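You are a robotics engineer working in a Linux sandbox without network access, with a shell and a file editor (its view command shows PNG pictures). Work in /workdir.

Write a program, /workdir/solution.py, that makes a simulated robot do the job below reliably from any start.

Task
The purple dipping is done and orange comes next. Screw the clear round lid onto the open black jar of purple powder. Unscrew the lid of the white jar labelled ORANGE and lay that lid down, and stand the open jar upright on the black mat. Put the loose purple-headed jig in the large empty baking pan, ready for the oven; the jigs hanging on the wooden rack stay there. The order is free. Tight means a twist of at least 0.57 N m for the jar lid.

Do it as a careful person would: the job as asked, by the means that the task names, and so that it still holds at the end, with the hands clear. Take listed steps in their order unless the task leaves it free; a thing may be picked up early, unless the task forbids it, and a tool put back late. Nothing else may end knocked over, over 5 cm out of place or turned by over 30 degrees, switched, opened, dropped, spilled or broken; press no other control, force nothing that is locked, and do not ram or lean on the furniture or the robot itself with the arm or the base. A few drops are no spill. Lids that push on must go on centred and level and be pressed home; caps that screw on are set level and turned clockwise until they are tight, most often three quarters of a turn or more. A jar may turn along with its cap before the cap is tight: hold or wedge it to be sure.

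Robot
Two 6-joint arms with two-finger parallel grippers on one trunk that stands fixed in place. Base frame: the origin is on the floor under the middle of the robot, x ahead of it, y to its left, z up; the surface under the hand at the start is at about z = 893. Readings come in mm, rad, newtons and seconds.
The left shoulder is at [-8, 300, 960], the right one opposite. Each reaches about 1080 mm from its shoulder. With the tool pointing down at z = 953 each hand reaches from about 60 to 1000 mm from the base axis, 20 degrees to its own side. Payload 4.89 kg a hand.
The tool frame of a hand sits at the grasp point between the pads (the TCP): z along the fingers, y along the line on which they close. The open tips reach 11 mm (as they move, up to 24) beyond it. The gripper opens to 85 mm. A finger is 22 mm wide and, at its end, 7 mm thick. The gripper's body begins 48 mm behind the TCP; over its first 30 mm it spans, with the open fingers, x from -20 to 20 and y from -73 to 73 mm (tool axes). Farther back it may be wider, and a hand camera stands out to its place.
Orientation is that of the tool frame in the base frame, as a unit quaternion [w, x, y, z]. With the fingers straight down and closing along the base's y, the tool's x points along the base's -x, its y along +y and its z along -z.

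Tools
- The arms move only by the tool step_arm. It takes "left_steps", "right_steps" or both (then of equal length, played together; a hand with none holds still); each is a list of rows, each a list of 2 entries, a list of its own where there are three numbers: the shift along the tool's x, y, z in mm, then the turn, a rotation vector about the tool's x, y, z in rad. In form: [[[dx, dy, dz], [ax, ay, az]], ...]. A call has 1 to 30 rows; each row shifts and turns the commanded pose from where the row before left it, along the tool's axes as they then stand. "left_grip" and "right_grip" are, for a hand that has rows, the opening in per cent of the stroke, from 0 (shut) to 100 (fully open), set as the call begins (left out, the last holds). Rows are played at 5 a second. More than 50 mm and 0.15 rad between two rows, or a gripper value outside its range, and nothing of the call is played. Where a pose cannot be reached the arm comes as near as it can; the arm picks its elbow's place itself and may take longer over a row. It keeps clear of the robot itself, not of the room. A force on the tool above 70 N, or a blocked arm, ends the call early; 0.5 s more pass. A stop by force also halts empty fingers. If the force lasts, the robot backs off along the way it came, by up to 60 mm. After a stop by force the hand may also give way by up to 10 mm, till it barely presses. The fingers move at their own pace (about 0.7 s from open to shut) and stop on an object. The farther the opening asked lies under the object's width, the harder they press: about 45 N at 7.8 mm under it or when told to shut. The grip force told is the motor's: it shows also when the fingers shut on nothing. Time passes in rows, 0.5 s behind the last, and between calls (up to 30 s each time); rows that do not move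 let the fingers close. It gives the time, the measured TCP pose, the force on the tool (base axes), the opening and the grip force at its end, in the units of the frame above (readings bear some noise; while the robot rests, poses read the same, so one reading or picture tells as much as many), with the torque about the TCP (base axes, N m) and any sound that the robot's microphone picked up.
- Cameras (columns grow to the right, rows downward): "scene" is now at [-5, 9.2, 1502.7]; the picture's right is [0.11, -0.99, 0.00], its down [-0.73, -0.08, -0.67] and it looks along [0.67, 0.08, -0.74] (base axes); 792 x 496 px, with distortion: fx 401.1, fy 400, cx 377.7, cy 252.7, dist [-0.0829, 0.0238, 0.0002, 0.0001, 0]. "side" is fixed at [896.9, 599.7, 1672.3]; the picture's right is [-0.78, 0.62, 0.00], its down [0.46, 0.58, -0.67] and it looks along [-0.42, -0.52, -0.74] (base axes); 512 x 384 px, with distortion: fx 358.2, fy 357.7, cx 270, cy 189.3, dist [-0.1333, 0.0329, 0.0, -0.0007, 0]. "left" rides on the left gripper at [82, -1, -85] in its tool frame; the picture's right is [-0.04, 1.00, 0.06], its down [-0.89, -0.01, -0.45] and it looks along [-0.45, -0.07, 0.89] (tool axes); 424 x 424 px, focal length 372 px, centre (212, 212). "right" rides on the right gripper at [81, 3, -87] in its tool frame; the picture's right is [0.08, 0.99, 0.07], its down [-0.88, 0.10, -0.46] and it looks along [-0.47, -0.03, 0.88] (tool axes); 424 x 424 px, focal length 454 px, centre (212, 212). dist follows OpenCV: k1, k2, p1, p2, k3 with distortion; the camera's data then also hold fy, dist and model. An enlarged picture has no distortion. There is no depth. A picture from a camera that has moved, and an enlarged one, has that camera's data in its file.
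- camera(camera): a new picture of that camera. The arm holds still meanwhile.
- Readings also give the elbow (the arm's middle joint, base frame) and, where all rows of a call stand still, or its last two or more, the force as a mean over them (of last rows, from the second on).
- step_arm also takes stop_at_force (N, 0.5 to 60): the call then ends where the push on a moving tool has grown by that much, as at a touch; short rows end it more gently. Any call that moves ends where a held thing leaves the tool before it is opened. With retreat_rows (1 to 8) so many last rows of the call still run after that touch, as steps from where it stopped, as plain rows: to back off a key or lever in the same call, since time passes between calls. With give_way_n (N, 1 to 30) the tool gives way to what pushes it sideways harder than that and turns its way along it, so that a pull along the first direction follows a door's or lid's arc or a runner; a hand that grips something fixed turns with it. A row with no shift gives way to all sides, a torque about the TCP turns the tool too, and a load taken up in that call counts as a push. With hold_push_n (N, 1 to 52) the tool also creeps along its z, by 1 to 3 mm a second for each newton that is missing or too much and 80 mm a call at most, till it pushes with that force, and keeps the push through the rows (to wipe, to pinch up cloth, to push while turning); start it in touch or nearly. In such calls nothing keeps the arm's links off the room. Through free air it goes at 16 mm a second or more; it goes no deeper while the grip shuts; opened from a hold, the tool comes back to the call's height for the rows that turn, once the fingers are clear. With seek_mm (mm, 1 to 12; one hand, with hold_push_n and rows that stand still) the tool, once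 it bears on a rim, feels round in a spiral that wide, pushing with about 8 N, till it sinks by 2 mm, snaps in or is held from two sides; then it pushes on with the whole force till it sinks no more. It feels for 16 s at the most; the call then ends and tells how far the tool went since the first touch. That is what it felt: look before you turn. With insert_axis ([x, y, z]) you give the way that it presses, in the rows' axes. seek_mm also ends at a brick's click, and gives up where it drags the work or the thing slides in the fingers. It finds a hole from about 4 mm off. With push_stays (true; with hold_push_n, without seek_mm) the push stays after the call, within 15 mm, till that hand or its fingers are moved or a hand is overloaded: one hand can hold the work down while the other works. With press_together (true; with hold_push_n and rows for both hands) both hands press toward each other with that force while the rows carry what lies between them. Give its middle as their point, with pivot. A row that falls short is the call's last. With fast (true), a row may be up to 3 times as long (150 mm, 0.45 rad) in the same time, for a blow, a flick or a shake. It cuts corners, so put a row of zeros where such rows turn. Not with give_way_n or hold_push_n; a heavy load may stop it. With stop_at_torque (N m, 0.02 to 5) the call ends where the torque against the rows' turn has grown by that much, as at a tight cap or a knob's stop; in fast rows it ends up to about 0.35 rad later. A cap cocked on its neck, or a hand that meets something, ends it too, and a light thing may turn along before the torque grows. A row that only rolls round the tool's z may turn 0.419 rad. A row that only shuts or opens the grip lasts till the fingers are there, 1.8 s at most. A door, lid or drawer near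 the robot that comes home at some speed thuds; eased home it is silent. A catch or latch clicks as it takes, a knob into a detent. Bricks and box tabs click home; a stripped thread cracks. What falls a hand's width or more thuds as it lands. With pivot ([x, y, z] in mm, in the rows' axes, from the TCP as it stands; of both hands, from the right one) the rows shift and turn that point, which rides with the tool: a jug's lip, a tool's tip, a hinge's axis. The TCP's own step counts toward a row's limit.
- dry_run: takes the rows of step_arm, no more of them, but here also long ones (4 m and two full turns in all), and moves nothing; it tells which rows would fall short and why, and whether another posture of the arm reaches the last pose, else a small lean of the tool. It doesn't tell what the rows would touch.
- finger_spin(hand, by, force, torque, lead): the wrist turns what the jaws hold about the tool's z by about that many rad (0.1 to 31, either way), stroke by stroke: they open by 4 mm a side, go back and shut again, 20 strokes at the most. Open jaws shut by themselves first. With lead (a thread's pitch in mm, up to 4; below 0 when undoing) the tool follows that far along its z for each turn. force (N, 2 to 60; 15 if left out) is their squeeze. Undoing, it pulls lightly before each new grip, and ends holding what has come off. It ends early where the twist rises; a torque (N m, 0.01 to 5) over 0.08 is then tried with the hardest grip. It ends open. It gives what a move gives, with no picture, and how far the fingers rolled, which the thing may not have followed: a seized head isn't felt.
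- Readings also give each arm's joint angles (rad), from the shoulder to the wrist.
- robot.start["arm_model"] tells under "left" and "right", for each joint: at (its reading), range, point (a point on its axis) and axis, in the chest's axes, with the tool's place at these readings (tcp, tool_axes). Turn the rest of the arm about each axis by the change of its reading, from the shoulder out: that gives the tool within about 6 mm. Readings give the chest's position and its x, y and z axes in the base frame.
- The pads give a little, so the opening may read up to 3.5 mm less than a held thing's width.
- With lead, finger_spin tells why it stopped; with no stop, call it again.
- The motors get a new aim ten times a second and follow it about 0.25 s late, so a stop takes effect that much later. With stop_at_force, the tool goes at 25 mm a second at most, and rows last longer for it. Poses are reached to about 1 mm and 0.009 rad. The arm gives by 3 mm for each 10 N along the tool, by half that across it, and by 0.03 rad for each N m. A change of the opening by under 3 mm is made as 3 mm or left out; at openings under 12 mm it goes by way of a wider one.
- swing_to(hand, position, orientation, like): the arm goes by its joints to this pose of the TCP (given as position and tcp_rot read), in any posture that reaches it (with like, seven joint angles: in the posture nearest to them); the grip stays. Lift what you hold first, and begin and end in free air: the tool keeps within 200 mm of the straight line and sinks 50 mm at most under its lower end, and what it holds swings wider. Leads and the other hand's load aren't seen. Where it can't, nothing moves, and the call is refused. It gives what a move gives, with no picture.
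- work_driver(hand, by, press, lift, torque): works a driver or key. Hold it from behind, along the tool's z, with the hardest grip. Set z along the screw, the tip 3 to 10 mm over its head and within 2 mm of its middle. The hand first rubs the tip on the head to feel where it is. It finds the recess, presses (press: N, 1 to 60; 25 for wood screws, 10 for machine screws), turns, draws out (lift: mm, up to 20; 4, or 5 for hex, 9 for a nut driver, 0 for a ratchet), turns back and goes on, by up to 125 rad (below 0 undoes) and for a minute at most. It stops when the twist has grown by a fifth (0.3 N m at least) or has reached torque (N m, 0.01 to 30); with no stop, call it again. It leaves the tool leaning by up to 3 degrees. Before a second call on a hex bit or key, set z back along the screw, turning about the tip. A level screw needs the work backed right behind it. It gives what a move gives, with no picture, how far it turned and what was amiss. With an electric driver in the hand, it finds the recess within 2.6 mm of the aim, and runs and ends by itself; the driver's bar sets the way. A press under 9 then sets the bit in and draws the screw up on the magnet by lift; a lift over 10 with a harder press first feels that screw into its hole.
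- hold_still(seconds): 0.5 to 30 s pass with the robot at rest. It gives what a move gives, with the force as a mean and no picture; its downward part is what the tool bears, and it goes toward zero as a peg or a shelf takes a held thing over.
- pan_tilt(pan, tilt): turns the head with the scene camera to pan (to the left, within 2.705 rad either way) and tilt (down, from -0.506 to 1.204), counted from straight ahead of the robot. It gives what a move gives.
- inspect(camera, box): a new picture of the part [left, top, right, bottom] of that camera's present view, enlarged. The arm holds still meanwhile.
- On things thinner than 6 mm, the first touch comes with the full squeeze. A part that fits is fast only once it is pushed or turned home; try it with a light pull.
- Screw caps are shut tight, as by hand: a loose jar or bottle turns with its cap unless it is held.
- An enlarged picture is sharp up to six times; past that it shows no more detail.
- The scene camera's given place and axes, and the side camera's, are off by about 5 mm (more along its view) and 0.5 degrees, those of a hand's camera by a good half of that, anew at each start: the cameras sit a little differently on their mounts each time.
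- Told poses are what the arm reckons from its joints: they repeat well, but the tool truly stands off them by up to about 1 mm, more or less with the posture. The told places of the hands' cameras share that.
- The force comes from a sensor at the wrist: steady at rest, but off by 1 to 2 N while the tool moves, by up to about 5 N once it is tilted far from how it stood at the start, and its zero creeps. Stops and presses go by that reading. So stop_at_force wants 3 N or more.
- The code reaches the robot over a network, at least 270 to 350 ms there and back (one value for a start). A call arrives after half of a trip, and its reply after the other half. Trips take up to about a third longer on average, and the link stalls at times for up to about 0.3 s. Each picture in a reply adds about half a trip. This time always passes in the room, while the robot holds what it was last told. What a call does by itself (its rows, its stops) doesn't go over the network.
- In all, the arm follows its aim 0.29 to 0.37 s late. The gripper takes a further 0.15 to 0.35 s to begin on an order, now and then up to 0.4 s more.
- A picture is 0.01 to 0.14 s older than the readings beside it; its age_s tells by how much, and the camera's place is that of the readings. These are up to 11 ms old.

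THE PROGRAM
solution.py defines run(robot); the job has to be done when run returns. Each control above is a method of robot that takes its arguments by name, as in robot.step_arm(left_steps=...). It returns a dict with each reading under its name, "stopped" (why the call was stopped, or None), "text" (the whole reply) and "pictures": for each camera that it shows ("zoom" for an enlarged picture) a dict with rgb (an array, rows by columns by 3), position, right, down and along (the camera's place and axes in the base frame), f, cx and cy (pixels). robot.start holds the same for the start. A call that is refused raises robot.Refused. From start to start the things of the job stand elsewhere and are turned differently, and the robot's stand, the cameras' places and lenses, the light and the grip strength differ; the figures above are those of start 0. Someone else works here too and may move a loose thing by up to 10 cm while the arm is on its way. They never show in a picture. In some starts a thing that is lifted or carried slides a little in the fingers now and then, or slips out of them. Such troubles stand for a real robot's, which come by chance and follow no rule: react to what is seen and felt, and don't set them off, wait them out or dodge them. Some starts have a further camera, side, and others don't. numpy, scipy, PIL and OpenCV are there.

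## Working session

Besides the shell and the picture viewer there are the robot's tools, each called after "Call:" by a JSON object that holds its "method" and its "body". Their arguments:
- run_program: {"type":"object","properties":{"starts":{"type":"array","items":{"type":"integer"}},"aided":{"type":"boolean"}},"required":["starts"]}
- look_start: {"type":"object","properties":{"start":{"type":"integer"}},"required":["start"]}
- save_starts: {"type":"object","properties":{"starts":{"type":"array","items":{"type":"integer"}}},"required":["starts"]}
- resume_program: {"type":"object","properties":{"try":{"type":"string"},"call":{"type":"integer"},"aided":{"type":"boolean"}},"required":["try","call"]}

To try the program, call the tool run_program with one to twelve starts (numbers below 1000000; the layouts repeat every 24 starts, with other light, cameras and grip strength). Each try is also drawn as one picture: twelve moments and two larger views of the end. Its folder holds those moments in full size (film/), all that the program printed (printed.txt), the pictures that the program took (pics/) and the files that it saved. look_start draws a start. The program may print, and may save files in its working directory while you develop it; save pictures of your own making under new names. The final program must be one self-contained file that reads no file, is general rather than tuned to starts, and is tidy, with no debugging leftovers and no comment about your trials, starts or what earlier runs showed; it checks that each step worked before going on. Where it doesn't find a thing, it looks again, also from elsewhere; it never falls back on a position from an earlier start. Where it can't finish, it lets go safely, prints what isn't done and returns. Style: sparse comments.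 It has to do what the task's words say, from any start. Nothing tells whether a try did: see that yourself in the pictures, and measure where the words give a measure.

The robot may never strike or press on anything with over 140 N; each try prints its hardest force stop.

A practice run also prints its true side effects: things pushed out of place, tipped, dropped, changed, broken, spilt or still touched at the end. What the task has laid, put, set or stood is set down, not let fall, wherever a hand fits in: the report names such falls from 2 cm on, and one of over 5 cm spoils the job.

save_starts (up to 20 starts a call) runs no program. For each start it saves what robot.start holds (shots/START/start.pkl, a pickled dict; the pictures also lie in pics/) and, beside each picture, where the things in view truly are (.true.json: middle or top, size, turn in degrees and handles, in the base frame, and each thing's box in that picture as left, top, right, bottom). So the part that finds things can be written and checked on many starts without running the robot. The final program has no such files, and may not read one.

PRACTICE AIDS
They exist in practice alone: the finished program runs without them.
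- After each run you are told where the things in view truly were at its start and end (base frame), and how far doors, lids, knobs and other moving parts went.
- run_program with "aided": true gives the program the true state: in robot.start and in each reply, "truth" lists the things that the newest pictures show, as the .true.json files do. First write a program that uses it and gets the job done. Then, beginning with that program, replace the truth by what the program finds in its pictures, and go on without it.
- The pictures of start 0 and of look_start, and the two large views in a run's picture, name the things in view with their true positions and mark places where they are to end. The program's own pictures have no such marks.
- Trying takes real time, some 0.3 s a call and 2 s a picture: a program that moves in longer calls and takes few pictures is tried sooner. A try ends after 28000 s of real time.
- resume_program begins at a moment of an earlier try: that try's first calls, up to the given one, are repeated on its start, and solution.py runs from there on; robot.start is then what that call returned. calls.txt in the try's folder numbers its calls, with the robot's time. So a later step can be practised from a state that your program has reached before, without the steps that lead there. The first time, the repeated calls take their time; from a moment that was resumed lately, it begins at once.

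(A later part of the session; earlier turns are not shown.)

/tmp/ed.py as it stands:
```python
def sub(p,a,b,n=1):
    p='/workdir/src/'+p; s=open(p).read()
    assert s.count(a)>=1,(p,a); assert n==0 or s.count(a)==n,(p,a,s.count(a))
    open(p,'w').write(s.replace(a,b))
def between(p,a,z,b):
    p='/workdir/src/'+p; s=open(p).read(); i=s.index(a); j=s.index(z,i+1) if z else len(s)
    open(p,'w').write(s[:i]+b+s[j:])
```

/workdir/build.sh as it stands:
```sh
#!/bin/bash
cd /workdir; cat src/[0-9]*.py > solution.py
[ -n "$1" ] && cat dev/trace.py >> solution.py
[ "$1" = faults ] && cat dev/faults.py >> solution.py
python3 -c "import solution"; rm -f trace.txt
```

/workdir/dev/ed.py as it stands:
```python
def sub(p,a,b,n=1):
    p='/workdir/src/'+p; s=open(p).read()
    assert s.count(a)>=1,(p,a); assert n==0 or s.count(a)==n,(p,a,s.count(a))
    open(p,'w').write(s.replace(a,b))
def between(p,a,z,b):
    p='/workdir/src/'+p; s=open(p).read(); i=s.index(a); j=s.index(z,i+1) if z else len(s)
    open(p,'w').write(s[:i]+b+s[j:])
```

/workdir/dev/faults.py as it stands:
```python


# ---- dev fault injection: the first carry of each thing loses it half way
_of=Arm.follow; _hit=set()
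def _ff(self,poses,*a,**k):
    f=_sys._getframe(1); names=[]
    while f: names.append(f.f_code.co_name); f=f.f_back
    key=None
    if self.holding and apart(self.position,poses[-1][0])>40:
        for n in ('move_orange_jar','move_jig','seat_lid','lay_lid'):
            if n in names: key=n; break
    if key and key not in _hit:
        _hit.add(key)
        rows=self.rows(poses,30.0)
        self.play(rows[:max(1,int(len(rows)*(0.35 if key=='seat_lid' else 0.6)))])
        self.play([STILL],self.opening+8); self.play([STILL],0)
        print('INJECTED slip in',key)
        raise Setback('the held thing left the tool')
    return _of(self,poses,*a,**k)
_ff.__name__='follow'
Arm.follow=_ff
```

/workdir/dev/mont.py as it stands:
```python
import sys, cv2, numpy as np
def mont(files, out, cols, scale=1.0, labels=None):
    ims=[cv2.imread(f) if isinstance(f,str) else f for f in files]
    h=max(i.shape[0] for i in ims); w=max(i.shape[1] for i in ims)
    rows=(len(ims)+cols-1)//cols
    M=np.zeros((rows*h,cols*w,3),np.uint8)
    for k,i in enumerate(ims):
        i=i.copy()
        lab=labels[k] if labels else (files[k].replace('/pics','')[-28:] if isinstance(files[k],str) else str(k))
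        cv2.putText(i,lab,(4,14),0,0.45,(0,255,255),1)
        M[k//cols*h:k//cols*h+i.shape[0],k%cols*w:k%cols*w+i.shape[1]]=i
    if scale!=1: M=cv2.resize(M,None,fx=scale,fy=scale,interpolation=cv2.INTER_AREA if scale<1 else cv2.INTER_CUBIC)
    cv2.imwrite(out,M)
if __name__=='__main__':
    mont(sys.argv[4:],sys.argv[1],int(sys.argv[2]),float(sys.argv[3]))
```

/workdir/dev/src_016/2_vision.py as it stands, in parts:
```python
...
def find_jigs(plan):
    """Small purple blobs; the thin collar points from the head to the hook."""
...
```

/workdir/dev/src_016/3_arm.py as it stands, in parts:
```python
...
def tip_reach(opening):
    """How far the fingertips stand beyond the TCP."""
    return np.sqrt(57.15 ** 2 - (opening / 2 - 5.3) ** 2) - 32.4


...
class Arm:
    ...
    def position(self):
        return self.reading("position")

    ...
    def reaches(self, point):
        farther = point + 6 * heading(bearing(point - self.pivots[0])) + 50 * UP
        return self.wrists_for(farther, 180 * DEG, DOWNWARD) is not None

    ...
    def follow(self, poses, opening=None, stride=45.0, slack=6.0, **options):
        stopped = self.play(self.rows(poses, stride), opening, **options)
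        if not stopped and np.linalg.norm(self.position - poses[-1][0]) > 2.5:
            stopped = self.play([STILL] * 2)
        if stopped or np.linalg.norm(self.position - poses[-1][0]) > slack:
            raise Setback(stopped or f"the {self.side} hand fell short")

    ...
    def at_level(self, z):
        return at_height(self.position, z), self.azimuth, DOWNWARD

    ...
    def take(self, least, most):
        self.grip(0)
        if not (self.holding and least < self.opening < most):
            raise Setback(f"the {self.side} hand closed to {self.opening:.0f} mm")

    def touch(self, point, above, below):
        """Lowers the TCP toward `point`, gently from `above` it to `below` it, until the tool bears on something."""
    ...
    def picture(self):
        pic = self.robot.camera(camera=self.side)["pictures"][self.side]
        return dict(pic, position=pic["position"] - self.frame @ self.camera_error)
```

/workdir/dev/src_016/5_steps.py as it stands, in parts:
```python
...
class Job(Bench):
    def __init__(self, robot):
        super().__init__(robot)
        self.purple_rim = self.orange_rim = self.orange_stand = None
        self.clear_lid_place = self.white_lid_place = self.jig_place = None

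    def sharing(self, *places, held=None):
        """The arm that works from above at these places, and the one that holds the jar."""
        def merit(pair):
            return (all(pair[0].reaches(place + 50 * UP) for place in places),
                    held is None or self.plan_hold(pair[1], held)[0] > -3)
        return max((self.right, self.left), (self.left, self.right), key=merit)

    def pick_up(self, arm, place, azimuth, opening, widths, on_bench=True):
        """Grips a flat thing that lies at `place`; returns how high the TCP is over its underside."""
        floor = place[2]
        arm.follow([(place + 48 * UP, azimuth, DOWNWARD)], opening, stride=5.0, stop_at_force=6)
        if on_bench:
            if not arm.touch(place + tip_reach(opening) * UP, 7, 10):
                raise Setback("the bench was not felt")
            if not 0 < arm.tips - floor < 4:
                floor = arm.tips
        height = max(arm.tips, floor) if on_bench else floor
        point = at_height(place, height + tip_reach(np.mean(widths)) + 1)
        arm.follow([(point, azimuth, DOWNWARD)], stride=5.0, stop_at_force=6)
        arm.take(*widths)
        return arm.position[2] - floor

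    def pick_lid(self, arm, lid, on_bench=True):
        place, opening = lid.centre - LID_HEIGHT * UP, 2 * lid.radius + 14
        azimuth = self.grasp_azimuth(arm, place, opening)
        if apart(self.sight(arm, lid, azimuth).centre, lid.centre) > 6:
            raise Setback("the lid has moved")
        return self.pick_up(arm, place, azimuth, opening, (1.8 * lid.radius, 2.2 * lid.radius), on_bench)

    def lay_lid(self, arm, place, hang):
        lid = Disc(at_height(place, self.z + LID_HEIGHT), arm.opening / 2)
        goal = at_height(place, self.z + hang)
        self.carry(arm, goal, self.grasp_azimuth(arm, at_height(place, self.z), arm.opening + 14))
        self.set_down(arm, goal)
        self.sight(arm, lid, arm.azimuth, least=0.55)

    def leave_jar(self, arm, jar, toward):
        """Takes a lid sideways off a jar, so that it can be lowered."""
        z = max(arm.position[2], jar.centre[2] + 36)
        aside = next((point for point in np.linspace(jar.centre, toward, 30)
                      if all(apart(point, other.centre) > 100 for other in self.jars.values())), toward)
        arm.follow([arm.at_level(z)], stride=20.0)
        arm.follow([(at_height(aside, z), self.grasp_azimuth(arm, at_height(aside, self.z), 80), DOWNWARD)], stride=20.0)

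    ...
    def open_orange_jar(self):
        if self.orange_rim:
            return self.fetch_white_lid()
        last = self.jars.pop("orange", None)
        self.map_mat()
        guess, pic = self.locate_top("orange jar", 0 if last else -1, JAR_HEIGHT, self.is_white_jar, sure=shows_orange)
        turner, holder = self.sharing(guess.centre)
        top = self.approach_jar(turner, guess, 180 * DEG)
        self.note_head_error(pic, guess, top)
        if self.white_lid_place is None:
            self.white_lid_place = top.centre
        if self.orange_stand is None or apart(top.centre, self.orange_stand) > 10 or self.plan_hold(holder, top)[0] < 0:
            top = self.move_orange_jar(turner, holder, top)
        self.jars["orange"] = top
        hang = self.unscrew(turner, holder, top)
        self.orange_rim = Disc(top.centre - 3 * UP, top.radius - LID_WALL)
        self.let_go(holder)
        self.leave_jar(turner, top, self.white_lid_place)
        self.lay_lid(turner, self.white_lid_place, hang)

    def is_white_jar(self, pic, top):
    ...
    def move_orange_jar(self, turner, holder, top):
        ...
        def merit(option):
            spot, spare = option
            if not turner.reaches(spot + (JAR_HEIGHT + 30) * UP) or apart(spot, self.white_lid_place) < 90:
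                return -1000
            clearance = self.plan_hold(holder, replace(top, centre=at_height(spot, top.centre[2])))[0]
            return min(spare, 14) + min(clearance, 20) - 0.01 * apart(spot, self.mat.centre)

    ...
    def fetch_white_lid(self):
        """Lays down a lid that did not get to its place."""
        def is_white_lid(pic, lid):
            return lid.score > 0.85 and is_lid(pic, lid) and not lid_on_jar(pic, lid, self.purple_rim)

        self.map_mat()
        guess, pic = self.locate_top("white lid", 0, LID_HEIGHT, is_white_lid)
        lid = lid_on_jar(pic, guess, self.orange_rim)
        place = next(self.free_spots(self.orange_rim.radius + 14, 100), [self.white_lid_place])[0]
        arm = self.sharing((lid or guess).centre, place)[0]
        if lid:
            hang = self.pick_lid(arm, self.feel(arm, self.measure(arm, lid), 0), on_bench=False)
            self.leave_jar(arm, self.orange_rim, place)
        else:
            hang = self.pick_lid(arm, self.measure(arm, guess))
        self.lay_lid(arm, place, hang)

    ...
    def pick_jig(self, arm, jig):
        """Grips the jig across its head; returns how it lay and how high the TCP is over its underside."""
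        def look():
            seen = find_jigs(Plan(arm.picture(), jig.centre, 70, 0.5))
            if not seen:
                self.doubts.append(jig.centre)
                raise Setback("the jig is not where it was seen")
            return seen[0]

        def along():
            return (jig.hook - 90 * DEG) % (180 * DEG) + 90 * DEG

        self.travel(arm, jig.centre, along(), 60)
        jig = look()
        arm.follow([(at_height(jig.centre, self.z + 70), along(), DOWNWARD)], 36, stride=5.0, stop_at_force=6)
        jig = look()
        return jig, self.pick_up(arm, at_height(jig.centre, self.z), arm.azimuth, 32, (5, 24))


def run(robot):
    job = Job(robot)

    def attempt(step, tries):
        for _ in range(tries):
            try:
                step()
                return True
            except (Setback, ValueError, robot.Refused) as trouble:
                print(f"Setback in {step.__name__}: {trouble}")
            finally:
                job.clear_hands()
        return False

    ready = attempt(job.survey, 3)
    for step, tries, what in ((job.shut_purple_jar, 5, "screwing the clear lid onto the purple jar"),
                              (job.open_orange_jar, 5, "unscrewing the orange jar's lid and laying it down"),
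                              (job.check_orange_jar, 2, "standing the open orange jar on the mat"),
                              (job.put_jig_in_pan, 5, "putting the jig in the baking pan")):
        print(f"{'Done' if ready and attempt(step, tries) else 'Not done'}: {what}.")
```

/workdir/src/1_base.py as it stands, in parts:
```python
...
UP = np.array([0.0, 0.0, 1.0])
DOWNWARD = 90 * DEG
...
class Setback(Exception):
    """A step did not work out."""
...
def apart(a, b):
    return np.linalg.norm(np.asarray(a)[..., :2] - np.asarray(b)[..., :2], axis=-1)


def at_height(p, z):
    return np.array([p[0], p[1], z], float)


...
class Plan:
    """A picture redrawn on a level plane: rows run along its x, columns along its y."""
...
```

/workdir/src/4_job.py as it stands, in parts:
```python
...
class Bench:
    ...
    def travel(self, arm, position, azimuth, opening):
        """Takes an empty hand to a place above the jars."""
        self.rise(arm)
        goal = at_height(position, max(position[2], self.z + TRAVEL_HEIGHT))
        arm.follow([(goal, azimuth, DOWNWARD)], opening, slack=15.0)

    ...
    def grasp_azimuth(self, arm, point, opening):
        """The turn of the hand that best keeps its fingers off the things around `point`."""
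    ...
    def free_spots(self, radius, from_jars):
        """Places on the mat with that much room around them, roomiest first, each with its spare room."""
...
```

```bash
cd /workdir && python3 - <<'E'
import sys; sys.path.insert(0,'dev')
from ed import *
f='5_steps.py'
between(f,'    def pick_up(','    def pick_lid(','''    def pick_up(self, arm, place, azimuth, opening, widths, on_bench=True, sight_line=UP):
        """Grips a flat thing on the sight line through `place`; returns how high the TCP is over its underside."""
        floor = place[2]
        arm.follow([(place + 48 * UP, azimuth, DOWNWARD)], opening, stride=5.0, stop_at_force=6)
        if on_bench:
            if not arm.touch(place + tip_reach(opening) * UP, 7, 10):
                raise Setback("the bench was not felt")
            if not 0 < arm.tips - floor < 4:
                floor = arm.tips
        height = max(arm.tips, floor) if on_bench else floor
        place = place + sight_line * (floor - place[2]) / sight_line[2]
        point = at_height(place, height + tip_reach(np.mean(widths)) + 1)
        arm.follow([arm.at_level(point[2]), (point, azimuth, DOWNWARD)], stride=5.0, stop_at_force=6)
        arm.take(*widths)
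        return arm.position[2] - floor

''')
between(f,'        def look():','        def along():','''        def look():
            pic = arm.picture()
            seen = find_jigs(Plan(pic, jig.centre, 70, 0.5))
            if not seen:
                self.doubts.append(jig.centre)
                raise Setback("the jig is not where it was seen")
            return seen[0], pic["position"] - seen[0].centre

''')
between(f,'        self.travel(arm, jig.centre, along(), 60)','\n\ndef run(','''        self.travel(arm, jig.centre, along(), 60)
        jig, _ = look()
        arm.follow([(at_height(jig.centre, self.z + 70), along(), DOWNWARD)], 36, stride=5.0, stop_at_force=6)
        jig, line = look()
        return jig, self.pick_up(arm, at_height(jig.centre, self.z), arm.azimuth, 32, (5, 24), sight_line=line)
''')
sub(f,'''        if self.white_lid_place is None:
            self.white_lid_place = top.centre
''','''        if self.orange_home is None:
            self.orange_home = top.centre
''')
sub(f,'''        self.leave_jar(turner, top, self.white_lid_place)
        self.lay_lid(turner, self.white_lid_place, hang)
''','''        place = self.white_lid_place(turner, top)
        self.leave_jar(turner, top, place)
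        self.lay_lid(turner, place, hang)

    def white_lid_place(self, arm, lid):
        """A roomy place near the lid, or else the one where its jar first stood."""
        options = sorted(islice(self.free_spots(lid.radius + 6, 100), 30),
                         key=lambda option: apart(option[0], lid.centre) - 10 * min(option[1], 12))
        return next((spot for spot, _ in options if arm.reaches(spot + 75 * UP)), self.orange_home)
''')
sub(f,"apart(spot, self.white_lid_place) < 90","apart(spot, self.orange_home) < 90")
sub(f,'''        self.purple_rim = self.orange_rim = self.orange_stand = None
        self.clear_lid_place = self.white_lid_place = self.jig_place = None''','''        self.purple_rim = self.orange_rim = self.orange_home = self.orange_stand = None
        self.clear_lid_place = self.jig_place = None''')
sub(f,'''        place = next(self.free_spots(self.orange_rim.radius + 14, 100), [self.white_lid_place])[0]
        arm = self.sharing((lid or guess).centre, place)[0]
''','''        arm = self.sharing((lid or guess).centre)[0]
        place = self.white_lid_place(arm, lid or guess)
''')
sub(f,'''        arm.follow([(at_height(aside, z), self.grasp_azimuth(arm, at_height(aside, self.z), 80), DOWNWARD)], stride=20.0)''',
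'''        azimuth = self.grasp_azimuth(arm, at_height(aside, self.z), 80)
        arm.follow([(at_height(aside, z), azimuth, DOWNWARD)], stride=20.0)''')
E
cat >> dev/trace.py <<'E'
_pw=Job.plan_way
def _plan_way(self,arm,goal):
    w=_pw(self,arm,goal); P=self.mat_plan; pad=150
    im=cv2.copyMakeBorder(np.clip(P.rgb[...,::-1],0,255).astype(np.uint8),10,10,pad,pad,0)
    def px(p):
        i=(np.asarray(p)-P.centre)@P.axes/P.cell+P.middle; return int(i[1])+pad,int(i[0])+10
    for j in self.jars.values(): cv2.circle(im,px(j.centre),int(j.radius),(255,0,0),1)
    if w is not None:
        for a,b in zip(w,w[1:]): cv2.line(im,px(a),px(b),(0,255,0),2)
    cv2.circle(im,px(goal),6,(0,0,255),2)
    _plan_way.n+=1; cv2.imwrite('way%d.png'%_plan_way.n,np.ascontiguousarray(im[::-1,::-1])); return w
_plan_way.n=0; Job.plan_way=_plan_way
E
./build.sh faults
```

```text
(no output)
```

Call:
{"method": "run_program", "body": {"starts": [123,127,129,134,139]}}

```text
start 123: the program ran to its end; ended at 651 s after 287 calls; force stops 0; side effects: none; picture: runs/018_start123/film.png
truly, at the start (base frame, mm): powder paint jar middle [500.0, -148.0, 917.0], turned 106.0 degrees; powder paint jar middle [642.0, -427.0, 914.0], turned 157.0 degrees; black bench mat top [653.0, -145.0, 882.0], turned 174.0 degrees; freshly painted jig middle [725.0, -400.0, 884.0], turned 175.0 degrees; baking pan middle [637.0, 216.0, 887.0], turned -3.0 degrees; jar lid middle [642.0, -427.0, 947.0], turned 157.0 degrees; tweezers leg middle [561.0, -345.0, 886.0], turned to -0.0 degrees (shut 0.0, open 4.0); long tweezers middle [567.0, -333.0, 886.0], turned 23.0 degrees; spare masking pin middle [573.0, -311.0, 883.0], turned -102.0 degrees; spare masking pin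 middle [566.0, -269.0, 883.0], turned -99.0 degrees; jig with eyes middle [641.0, -751.0, 1221.0], turned 145.0 degrees; jar lid middle [545.0, -70.0, 887.0], turned 174.0 degrees; left oven door middle [742.0, -657.0, 1051.0], turned to 0.0 degrees (shut 0.0, open 105.0); flat parts box lid middle [733.0, -308.0, 898.0], turned to -0.0 degrees (shut 0.0, open 150.0); spare masking pin middle [556.0, -155.0, 883.0], turned -78.0 degrees; flat parts box middle [731.0, -305.0, 887.0], turned -152.0 degrees
truly, at the end (base frame, mm): powder paint jar middle [500.0, -148.0, 917.0], turned 105.0 degrees; powder paint jar middle [610.0, -4.0, 917.0], turned 156.0 degrees; black bench mat top [653.0, -145.0, 882.0], turned 174.0 degrees; freshly painted jig middle [628.0, 217.0, 887.0], turned 164.0 degrees; baking pan middle [637.0, 216.0, 887.0], turned -3.0 degrees; long tweezers middle [567.0, -333.0, 886.0], turned 23.0 degrees; tweezers leg middle [561.0, -345.0, 886.0], turned to -0.0 degrees (shut 0.0, open 4.0); spare masking pin middle [573.0, -311.0, 883.0], turned -102.0 degrees; jar lid middle [500.0, -148.0, 949.0], turned -87.0 degrees; spare masking pin middle [566.0, -269.0, 883.0], turned -99.0 degrees; fan switch middle [531.0, 618.0, 789.0], turned to -0.0 degrees (shut 0.0, open 50.0)
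truly, parts that move: tweezers leg turns from 0 (shut) to 4 (open) degrees: -0 at the start, -0 to -0 on the way, -0 at the end; left oven door turns from 0 (shut) to 105 (open) degrees: 0 at the start, 0 to 0 on the way, 0 at the end; flat parts box lid turns from 0 (shut) to 150 (open) degrees: -0 at the start, -0 to -0 on the way, -0 at the end; fan switch turns from 0 (shut) to 50 (open) degrees: -0 at the start, -0 to -0 on the way, -0 at the end; foam-lined jig box lid turns from 0 (shut) to 150 (open) degrees: -0 at the start, -0 to -0 on the way, -0 at the end; forceps handle turns from 0 (shut) to 30 (open) degrees: -0 at the start, -0 to -0 on the way, -0 at the end
INJECTED slip in seat_lid
Setback in shut_purple_jar: the held thing left the tool
The purple jar is shut with 0.81 N m.
INJECTED slip in move_orange_jar
Setback in open_orange_jar: the held thing left the tool
INJECTED slip in move_jig
Setback in put_jig_in_pan: the held thing left the tool

start 127: the program ran to its end; ended at 605 s after 263 calls; force stops 0; side effects: none; picture: runs/018_start127/film.png
truly, at the start (base frame, mm): powder paint jar middle [551.0, -56.0, 874.0], turned -170.0 degrees; powder paint jar middle [671.0, -267.0, 871.0], turned -176.0 degrees; black bench mat top [658.0, 7.0, 843.0], turned -178.0 degrees; freshly painted jig middle [753.0, -203.0, 845.0], turned -177.0 degrees; baking pan middle [551.0, 407.0, 848.0], turned 150.0 degrees; jar lid middle [671.0, -267.0, 900.0], turned -176.0 degrees; left oven door middle [799.0, -425.0, 1004.0], turned to 0.0 degrees (shut 0.0, open 105.0); jar lid middle [556.0, 59.0, 848.0], turned -178.0 degrees; tweezers leg middle [574.0, -170.0, 847.0], turned to -0.0 degrees (shut 0.0, open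 4.0); long tweezers middle [582.0, -162.0, 847.0], turned 6.0 degrees; powder paint jar middle [941.0, -431.0, 1185.0], turned -166.0 degrees; jar lid middle [941.0, -431.0, 1213.0], turned -166.0 degrees; wooden jig rack middle [656.0, -642.0, 1077.0], turned -117.0 degrees; spare masking pin middle [610.0, -147.0, 844.0], turned -94.0 degrees; spare masking pin middle [576.0, -14.0, 844.0], turned -70.0 degrees; skirted bass jig middle [932.0, -431.0, 1238.0], turned -178.0 degrees
truly, at the end (base frame, mm): powder paint jar middle [550.0, -57.0, 874.0], turned -170.0 degrees; powder paint jar middle [619.0, 139.0, 874.0], turned -175.0 degrees; black bench mat top [658.0, 7.0, 843.0], turned -178.0 degrees; freshly painted jig middle [552.0, 407.0, 848.0], turned -172.0 degrees; baking pan middle [552.0, 407.0, 848.0], turned 150.0 degrees; forceps handle middle [587.0, 518.0, 842.0], turned to -0.0 degrees (shut 0.0, open 30.0); locking forceps middle [584.0, 543.0, 842.0], turned 149.0 degrees; jig with eyes middle [674.0, -616.0, 1167.0], turned 153.0 degrees; jig with eyes middle [651.0, -662.0, 1167.0], turned 153.0 degrees; extinguisher strap middle [471.0, -801.0, 1082.0], turned to 0.0 degrees (shut 0.0, open 110.0); jig with eyes middle [722.0, -519.0, 1167.0], turned 153.0 degrees; wooden jig rack middle [656.0, -642.0, 1077.0], turned -117.0 degrees; fan switch middle [459.0, 652.0, 755.0], turned to -0.0 degrees (shut 0.0, open 50.0); fire extinguisher middle [453.0, -837.0, 1075.0], turned -178.0 degrees
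truly, parts that move: left oven door turns from 0 (shut) to 105 (open) degrees: 0 at the start, 0 to 0 on the way, 0 at the end; tweezers leg turns from 0 (shut) to 4 (open) degrees: -0 at the start, -0 to -0 on the way, -0 at the end; forceps handle turns from 0 (shut) to 30 (open) degrees: -0 at the start, -0 to -0 on the way, -0 at the end; extinguisher strap turns from 0 (shut) to 110 (open) degrees: 0 at the start, 0 to 0 on the way, 0 at the end; fan switch turns from 0 (shut) to 50 (open) degrees: -0 at the start, -0 to -0 on the way, -0 at the end; foam-lined jig box lid turns from 0 (shut) to 150 (open) degrees: -0 at the start, -0 to -0 on the way, -0 at the end; flat parts box lid turns from 0 (shut) to 150 (open) degrees: -0 at the start, -0 to -0 on the way, -0 at the end
INJECTED slip in seat_lid
Setback in shut_purple_jar: the held thing left the tool
The purple jar is shut with 1.07 N m.
INJECTED slip in move_orange_jar
Setback in open_orange_jar: the held thing left the tool
INJECTED slip in move_jig
Setback in put_jig_in_pan: the held thing left the tool

start 129: the program ran to its end; ended at 633 s after 272 calls; force stops 0; side effects: none; picture: runs/018_start129/film.png
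truly, at the start (base frame, mm): powder paint jar middle [631.0, -65.0, 885.0], turned -27.0 degrees; powder paint jar middle [671.0, -320.0, 882.0], turned -162.0 degrees; black bench mat top [685.0, -11.0, 851.0], turned -180.0 degrees; freshly painted jig middle [782.0, -251.0, 853.0], turned -179.0 degrees; baking pan middle [613.0, 407.0, 856.0], turned 73.0 degrees; jar lid middle [671.0, -320.0, 914.0], turned -162.0 degrees; jig with eyes middle [735.0, -596.0, 1175.0], turned 151.0 degrees; left oven door middle [823.0, -496.0, 1012.0], turned to 0.0 degrees (shut 0.0, open 105.0); jar lid middle [575.0, 50.0, 856.0], turned -180.0 degrees; spare masking pin middle [625.0, -180.0, 852.0], turned -96.0 degrees; tweezers leg middle [629.0, -160.0, 855.0], turned to -0.0 degrees (shut 0.0, open 4.0); jig with eyes middle [677.0, -702.0, 1175.0], turned 151.0 degrees; long tweezers middle [636.0, -150.0, 855.0], turned 19.0 degrees; spare masking pin middle [614.0, -140.0, 852.0], turned -93.0 degrees; spare masking pin middle [593.0, -31.0, 852.0], turned -72.0 degrees; flat parts box lid middle [779.0, -160.0, 866.0], turned to -0.0 degrees (shut 0.0, open 150.0)
truly, at the end (base frame, mm): powder paint jar middle [630.0, -64.0, 885.0], turned -28.0 degrees; powder paint jar middle [646.0, 114.0, 885.0], turned -164.0 degrees; black bench mat top [686.0, -11.0, 851.0], turned -180.0 degrees; freshly painted jig middle [591.0, 385.0, 856.0], turned 78.0 degrees; baking pan middle [613.0, 407.0, 856.0], turned 73.0 degrees; jig with eyes middle [735.0, -596.0, 1175.0], turned 151.0 degrees; jig with eyes middle [677.0, -702.0, 1175.0], turned 151.0 degrees
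truly, parts that move: left oven door turns from 0 (shut) to 105 (open) degrees: 0 at the start, 0 to 0 on the way, 0 at the end; tweezers leg turns from 0 (shut) to 4 (open) degrees: -0 at the start, -0 to -0 on the way, -0 at the end; flat parts box lid turns from 0 (shut) to 150 (open) degrees: -0 at the start, -0 to -0 on the way, -0 at the end; foam-lined jig box lid turns from 0 (shut) to 150 (open) degrees: -0 at the start, -0 to -0 on the way, -0 at the end; forceps handle turns from 0 (shut) to 30 (open) degrees: -0 at the start, -0 to -0 on the way, -0 at the end
INJECTED slip in seat_lid
Setback in shut_purple_jar: the held thing left the tool
The purple jar is shut with 0.84 N m.
INJECTED slip in move_orange_jar
Setback in open_orange_jar: the held thing left the tool
INJECTED slip in move_jig
Setback in put_jig_in_pan: the held thing left the tool

start 134: the program ran to its end; ended at 600 s after 262 calls; force stops 0; side effects: none; picture: runs/018_start134/film.png
truly, at the start (base frame, mm): powder paint jar middle [546.0, -139.0, 832.0], turned -156.0 degrees; powder paint jar middle [659.0, -359.0, 830.0], turned -175.0 degrees; black bench mat top [663.0, -93.0, 801.0], turned 177.0 degrees; freshly painted jig middle [739.0, -321.0, 803.0], turned 178.0 degrees; baking pan middle [640.0, 246.0, 806.0], turned 174.0 degrees; jar lid middle [659.0, -359.0, 860.0], turned -175.0 degrees; left oven door middle [764.0, -552.0, 954.0], turned to 0.0 degrees (shut 0.0, open 105.0); jig with eyes middle [677.0, -641.0, 1107.0], turned 148.0 degrees; tweezers leg middle [558.0, -267.0, 805.0], turned to -0.0 degrees (shut 0.0, open 4.0); long tweezers middle [567.0, -259.0, 805.0], turned 1.0 degrees; spare masking pin middle [598.0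, -247.0, 802.0], turned -100.0 degrees; jar lid middle [563.0, -30.0, 806.0], turned 177.0 degrees; flat parts box lid middle [742.0, -237.0, 817.0], turned to -0.0 degrees (shut 0.0, open 150.0); flat parts box middle [740.0, -234.0, 806.0], turned -150.0 degrees; spare masking pin middle [576.0, -106.0, 802.0], turned -76.0 degrees; wooden jig rack middle [595.0, -761.0, 1023.0], turned -122.0 degrees
truly, at the end (base frame, mm): powder paint jar middle [546.0, -139.0, 832.0], turned -157.0 degrees; powder paint jar middle [632.0, 43.0, 832.0], turned -173.0 degrees; black bench mat top [663.0, -93.0, 801.0], turned 177.0 degrees; freshly painted jig middle [659.0, 227.0, 806.0], turned -175.0 degrees; baking pan middle [640.0, 246.0, 806.0], turned 174.0 degrees; tweezers leg middle [558.0, -267.0, 805.0], turned to -0.0 degrees (shut 0.0, open 4.0); long tweezers middle [567.0, -259.0, 805.0], turned 1.0 degrees; jig with eyes middle [677.0, -641.0, 1107.0], turned 148.0 degrees; jar lid middle [546.0, -139.0, 862.0], turned -93.0 degrees; fan switch middle [522.0, 591.0, 717.0], turned to -0.0 degrees (shut 0.0, open 50.0); wooden jig rack middle [595.0, -761.0, 1023.0], turned -122.0 degrees; forceps handle middle [664.0, 409.0, 800.0], turned to -0.0 degrees (shut 0.0, open 30.0); locking forceps middle [656.0, 434.0, 800.0], turned 160.0 degrees
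truly, parts that move: left oven door turns from 0 (shut) to 105 (open) degrees: 0 at the start, 0 to 0 on the way, 0 at the end; tweezers leg turns from 0 (shut) to 4 (open) degrees: -0 at the start, -0 to -0 on the way, -0 at the end; flat parts box lid turns from 0 (shut) to 150 (open) degrees: -0 at the start, -0 to -0 on the way, -0 at the end; fan switch turns from 0 (shut) to 50 (open) degrees: -0 at the start, -0 to -0 on the way, -0 at the end; forceps handle turns from 0 (shut) to 30 (open) degrees: -0 at the start, -0 to -0 on the way, -0 at the end; foam-lined jig box lid turns from 0 (shut) to 150 (open) degrees: -0 at the start, -0 to -0 on the way, -0 at the end
INJECTED slip in seat_lid
Setback in shut_purple_jar: the held thing left the tool
The purple jar is shut with 0.80 N m.
INJECTED slip in move_orange_jar
Setback in open_orange_jar: the held thing left the tool
INJECTED slip in move_jig
Setback in put_jig_in_pan: the held thing left the tool

start 139: the program ran to its end; ended at 645 s after 279 calls; force stops 0; side effects: pin was pushed out of place; picture: runs/018_start139/film.png
truly, at the start (base frame, mm): powder paint jar middle [588.0, 166.0, 909.0], turned 113.0 degrees; powder paint jar middle [688.0, -276.0, 906.0], turned -173.0 degrees; black bench mat top [644.0, 4.0, 875.0], turned -174.0 degrees; freshly painted jig middle [764.0, -225.0, 877.0], turned -173.0 degrees; baking pan middle [532.0, 370.0, 880.0], turned 172.0 degrees; jar lid middle [528.0, 54.0, 880.0], turned -174.0 degrees; long tweezers middle [593.0, -143.0, 879.0], turned 7.0 degrees; tweezers leg middle [585.0, -152.0, 879.0], turned to -0.0 degrees (shut 0.0, open 4.0); spare masking pin middle [586.0, -131.0, 876.0], turned -88.0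 degrees; spare masking pin middle [601.0, -170.0, 876.0], turned -91.0 degrees; spare masking pin middle [554.0, -25.0, 876.0], turned -67.0 degrees; jar lid middle [688.0, -276.0, 938.0], turned -173.0 degrees; ball jig middle [635.0, 31.0, 878.0], turned -130.0 degrees; foam-lined jig box lid middle [727.0, 64.0, 895.0], turned to -0.0 degrees (shut 0.0, open 150.0); ball jig middle [668.0, 37.0, 878.0], turned -169.0 degrees; hard foam pad middle [726.0, 69.0, 884.0], turned -174.0 degrees
truly, at the end (base frame, mm): powder paint jar middle [588.0, 166.0, 909.0], turned 113.0 degrees; powder paint jar middle [534.0, -89.0, 909.0], turned -175.0 degrees; black bench mat top [644.0, 3.0, 875.0], turned -174.0 degrees; freshly painted jig middle [509.0, 358.0, 884.0], turned 107.0 degrees; baking pan middle [532.0, 370.0, 880.0], turned 172.0 degrees; locking forceps middle [600.0, 581.0, 874.0], turned -135.0 degrees; forceps handle middle [628.0, 577.0, 874.0], turned to -0.0 degrees (shut 0.0, open 30.0); fan switch middle [380.0, 705.0, 784.0], turned to -0.0 degrees (shut 0.0, open 50.0); jig with eyes middle [751.0, -575.0, 1205.0], turned 157.0 degrees
truly, parts that move: tweezers leg turns from 0 (shut) to 4 (open) degrees: -0 at the start, -0 to -0 on the way, -0 at the end; foam-lined jig box lid turns from 0 (shut) to 150 (open) degrees: -0 at the start, -0 to -0 on the way, -0 at the end; forceps handle turns from 0 (shut) to 30 (open) degrees: -0 at the start, -0 to -0 on the way, -0 at the end; fan switch turns from 0 (shut) to 50 (open) degrees: -0 at the start, -0 to -0 on the way, -0 at the end; flat parts box lid turns from 0 (shut) to 150 (open) degrees: -0 at the start, -0 to -0 on the way, -0 at the end; left oven door turns from 0 (shut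) to 105 (open) degrees: 0 at the start, 0 to 0 on the way, 0 at the end
INJECTED slip in seat_lid
Setback in shut_purple_jar: the held thing left the tool
The purple jar is shut with 0.92 N m.
INJECTED slip in move_orange_jar
Setback in open_orange_jar: the held thing left the tool
INJECTED slip in move_jig
Setback in put_jig_in_pan: the held thing left the tool
```

```bash
cd /workdir; python3 dev/mont.py view/a.png 3 0.62 runs/018_start139/way{1,2,3,4,5}.png runs/018_start123/way{1,3,4}.png runs/018_start129/way{1,3,4}.png runs/018_start134/way4.png
```

```text
(no output)
```

View /workdir/view/a.png

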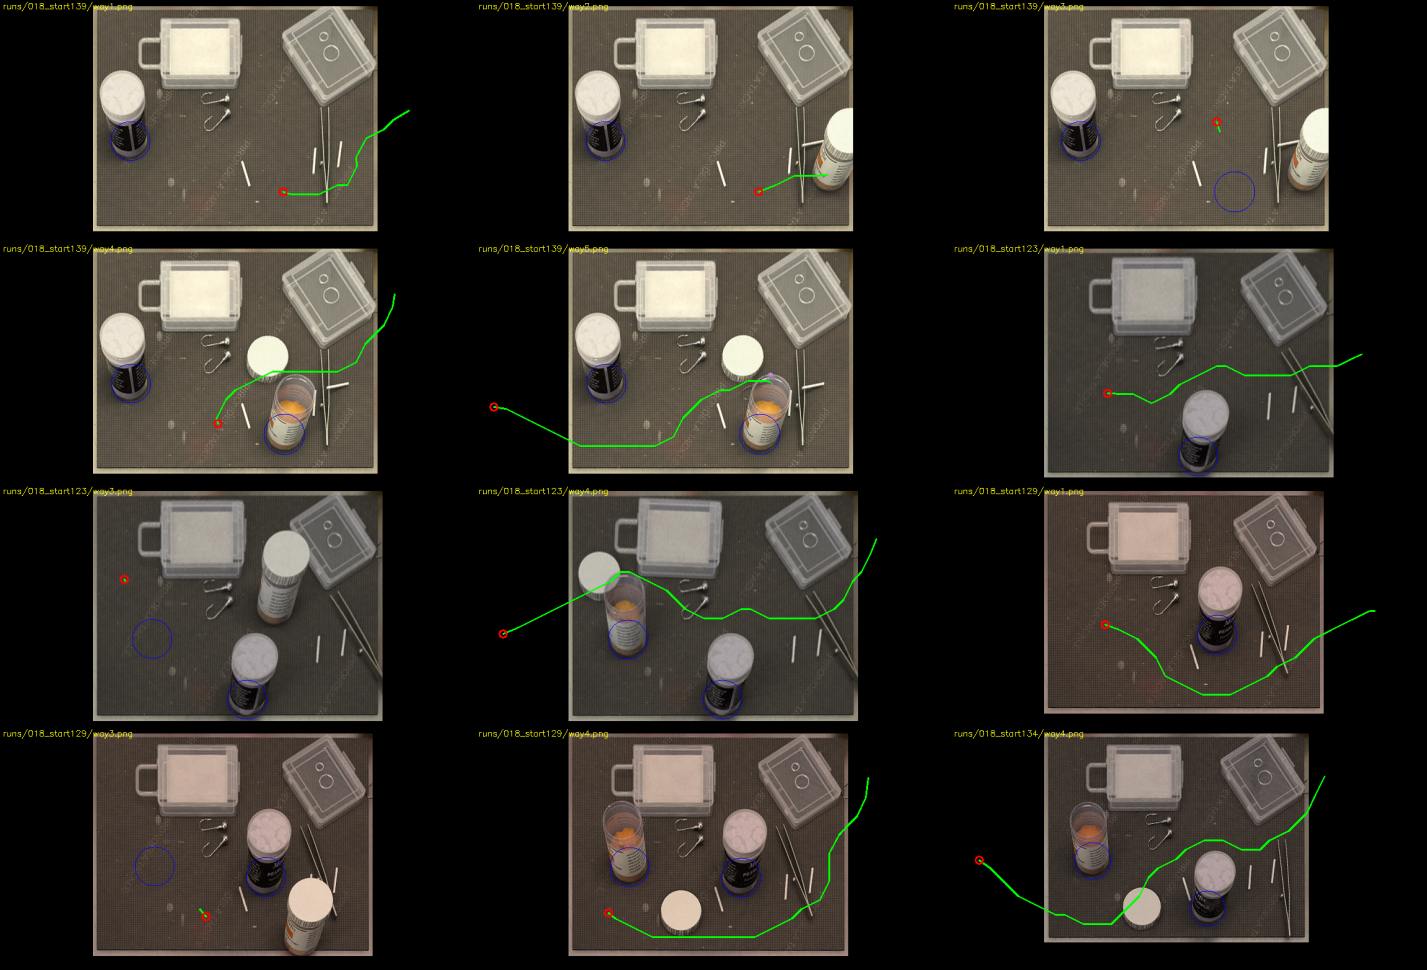

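```bash
cd /workdir && for d in runs/01[35678]_*; do echo -n "$(grep -c 'take<regrip<unscrew\|grip<take<regrip' $d/trace.txt):$(grep -c ' regrip<unscrew' $d/trace.txt) "; done; echo; ./build.sh; awk 'length>120{print FILENAME": "FNR}' solution.py; python3 -m pyflakes solution.py 2>&1 | head; grep -n -B3 "^# Arms\|^# The workplace\|^# The job\|^# Finding" solution.py | cut -c1-60; ./build.sh dev
```

```text
11:5 11:5 11:5 18:20 11:5 12:9 13:10 12:6 11:5 11:5 13:5 11:5 11:5 11:5 11:5 11:5 11:5 11:5 11:5 11:5 11:5 5:5 11:5 11:5 11:5 11:5 11:5 11:5 13:5 11:5 11:0 11:0 11:0 11:0 11:0 11:0 11:0 11:0 11:0 11:0 11:0 
python3.13: No module named pyflakes
185-        return field / (np.abs(field) + weak ** 2) * sel
186-
187-
188:# Finding things
--
365-    return [ndimage.distance_transform_edt(free) * plan.
366-
367-
368:# Arms
--
530-        return dict(pic, position=pic["position"] - self
531-
532-
533:# The workplace
--
804-                    print(f"The {arm.side} hand is not c
805-
806-
807:# The job
```

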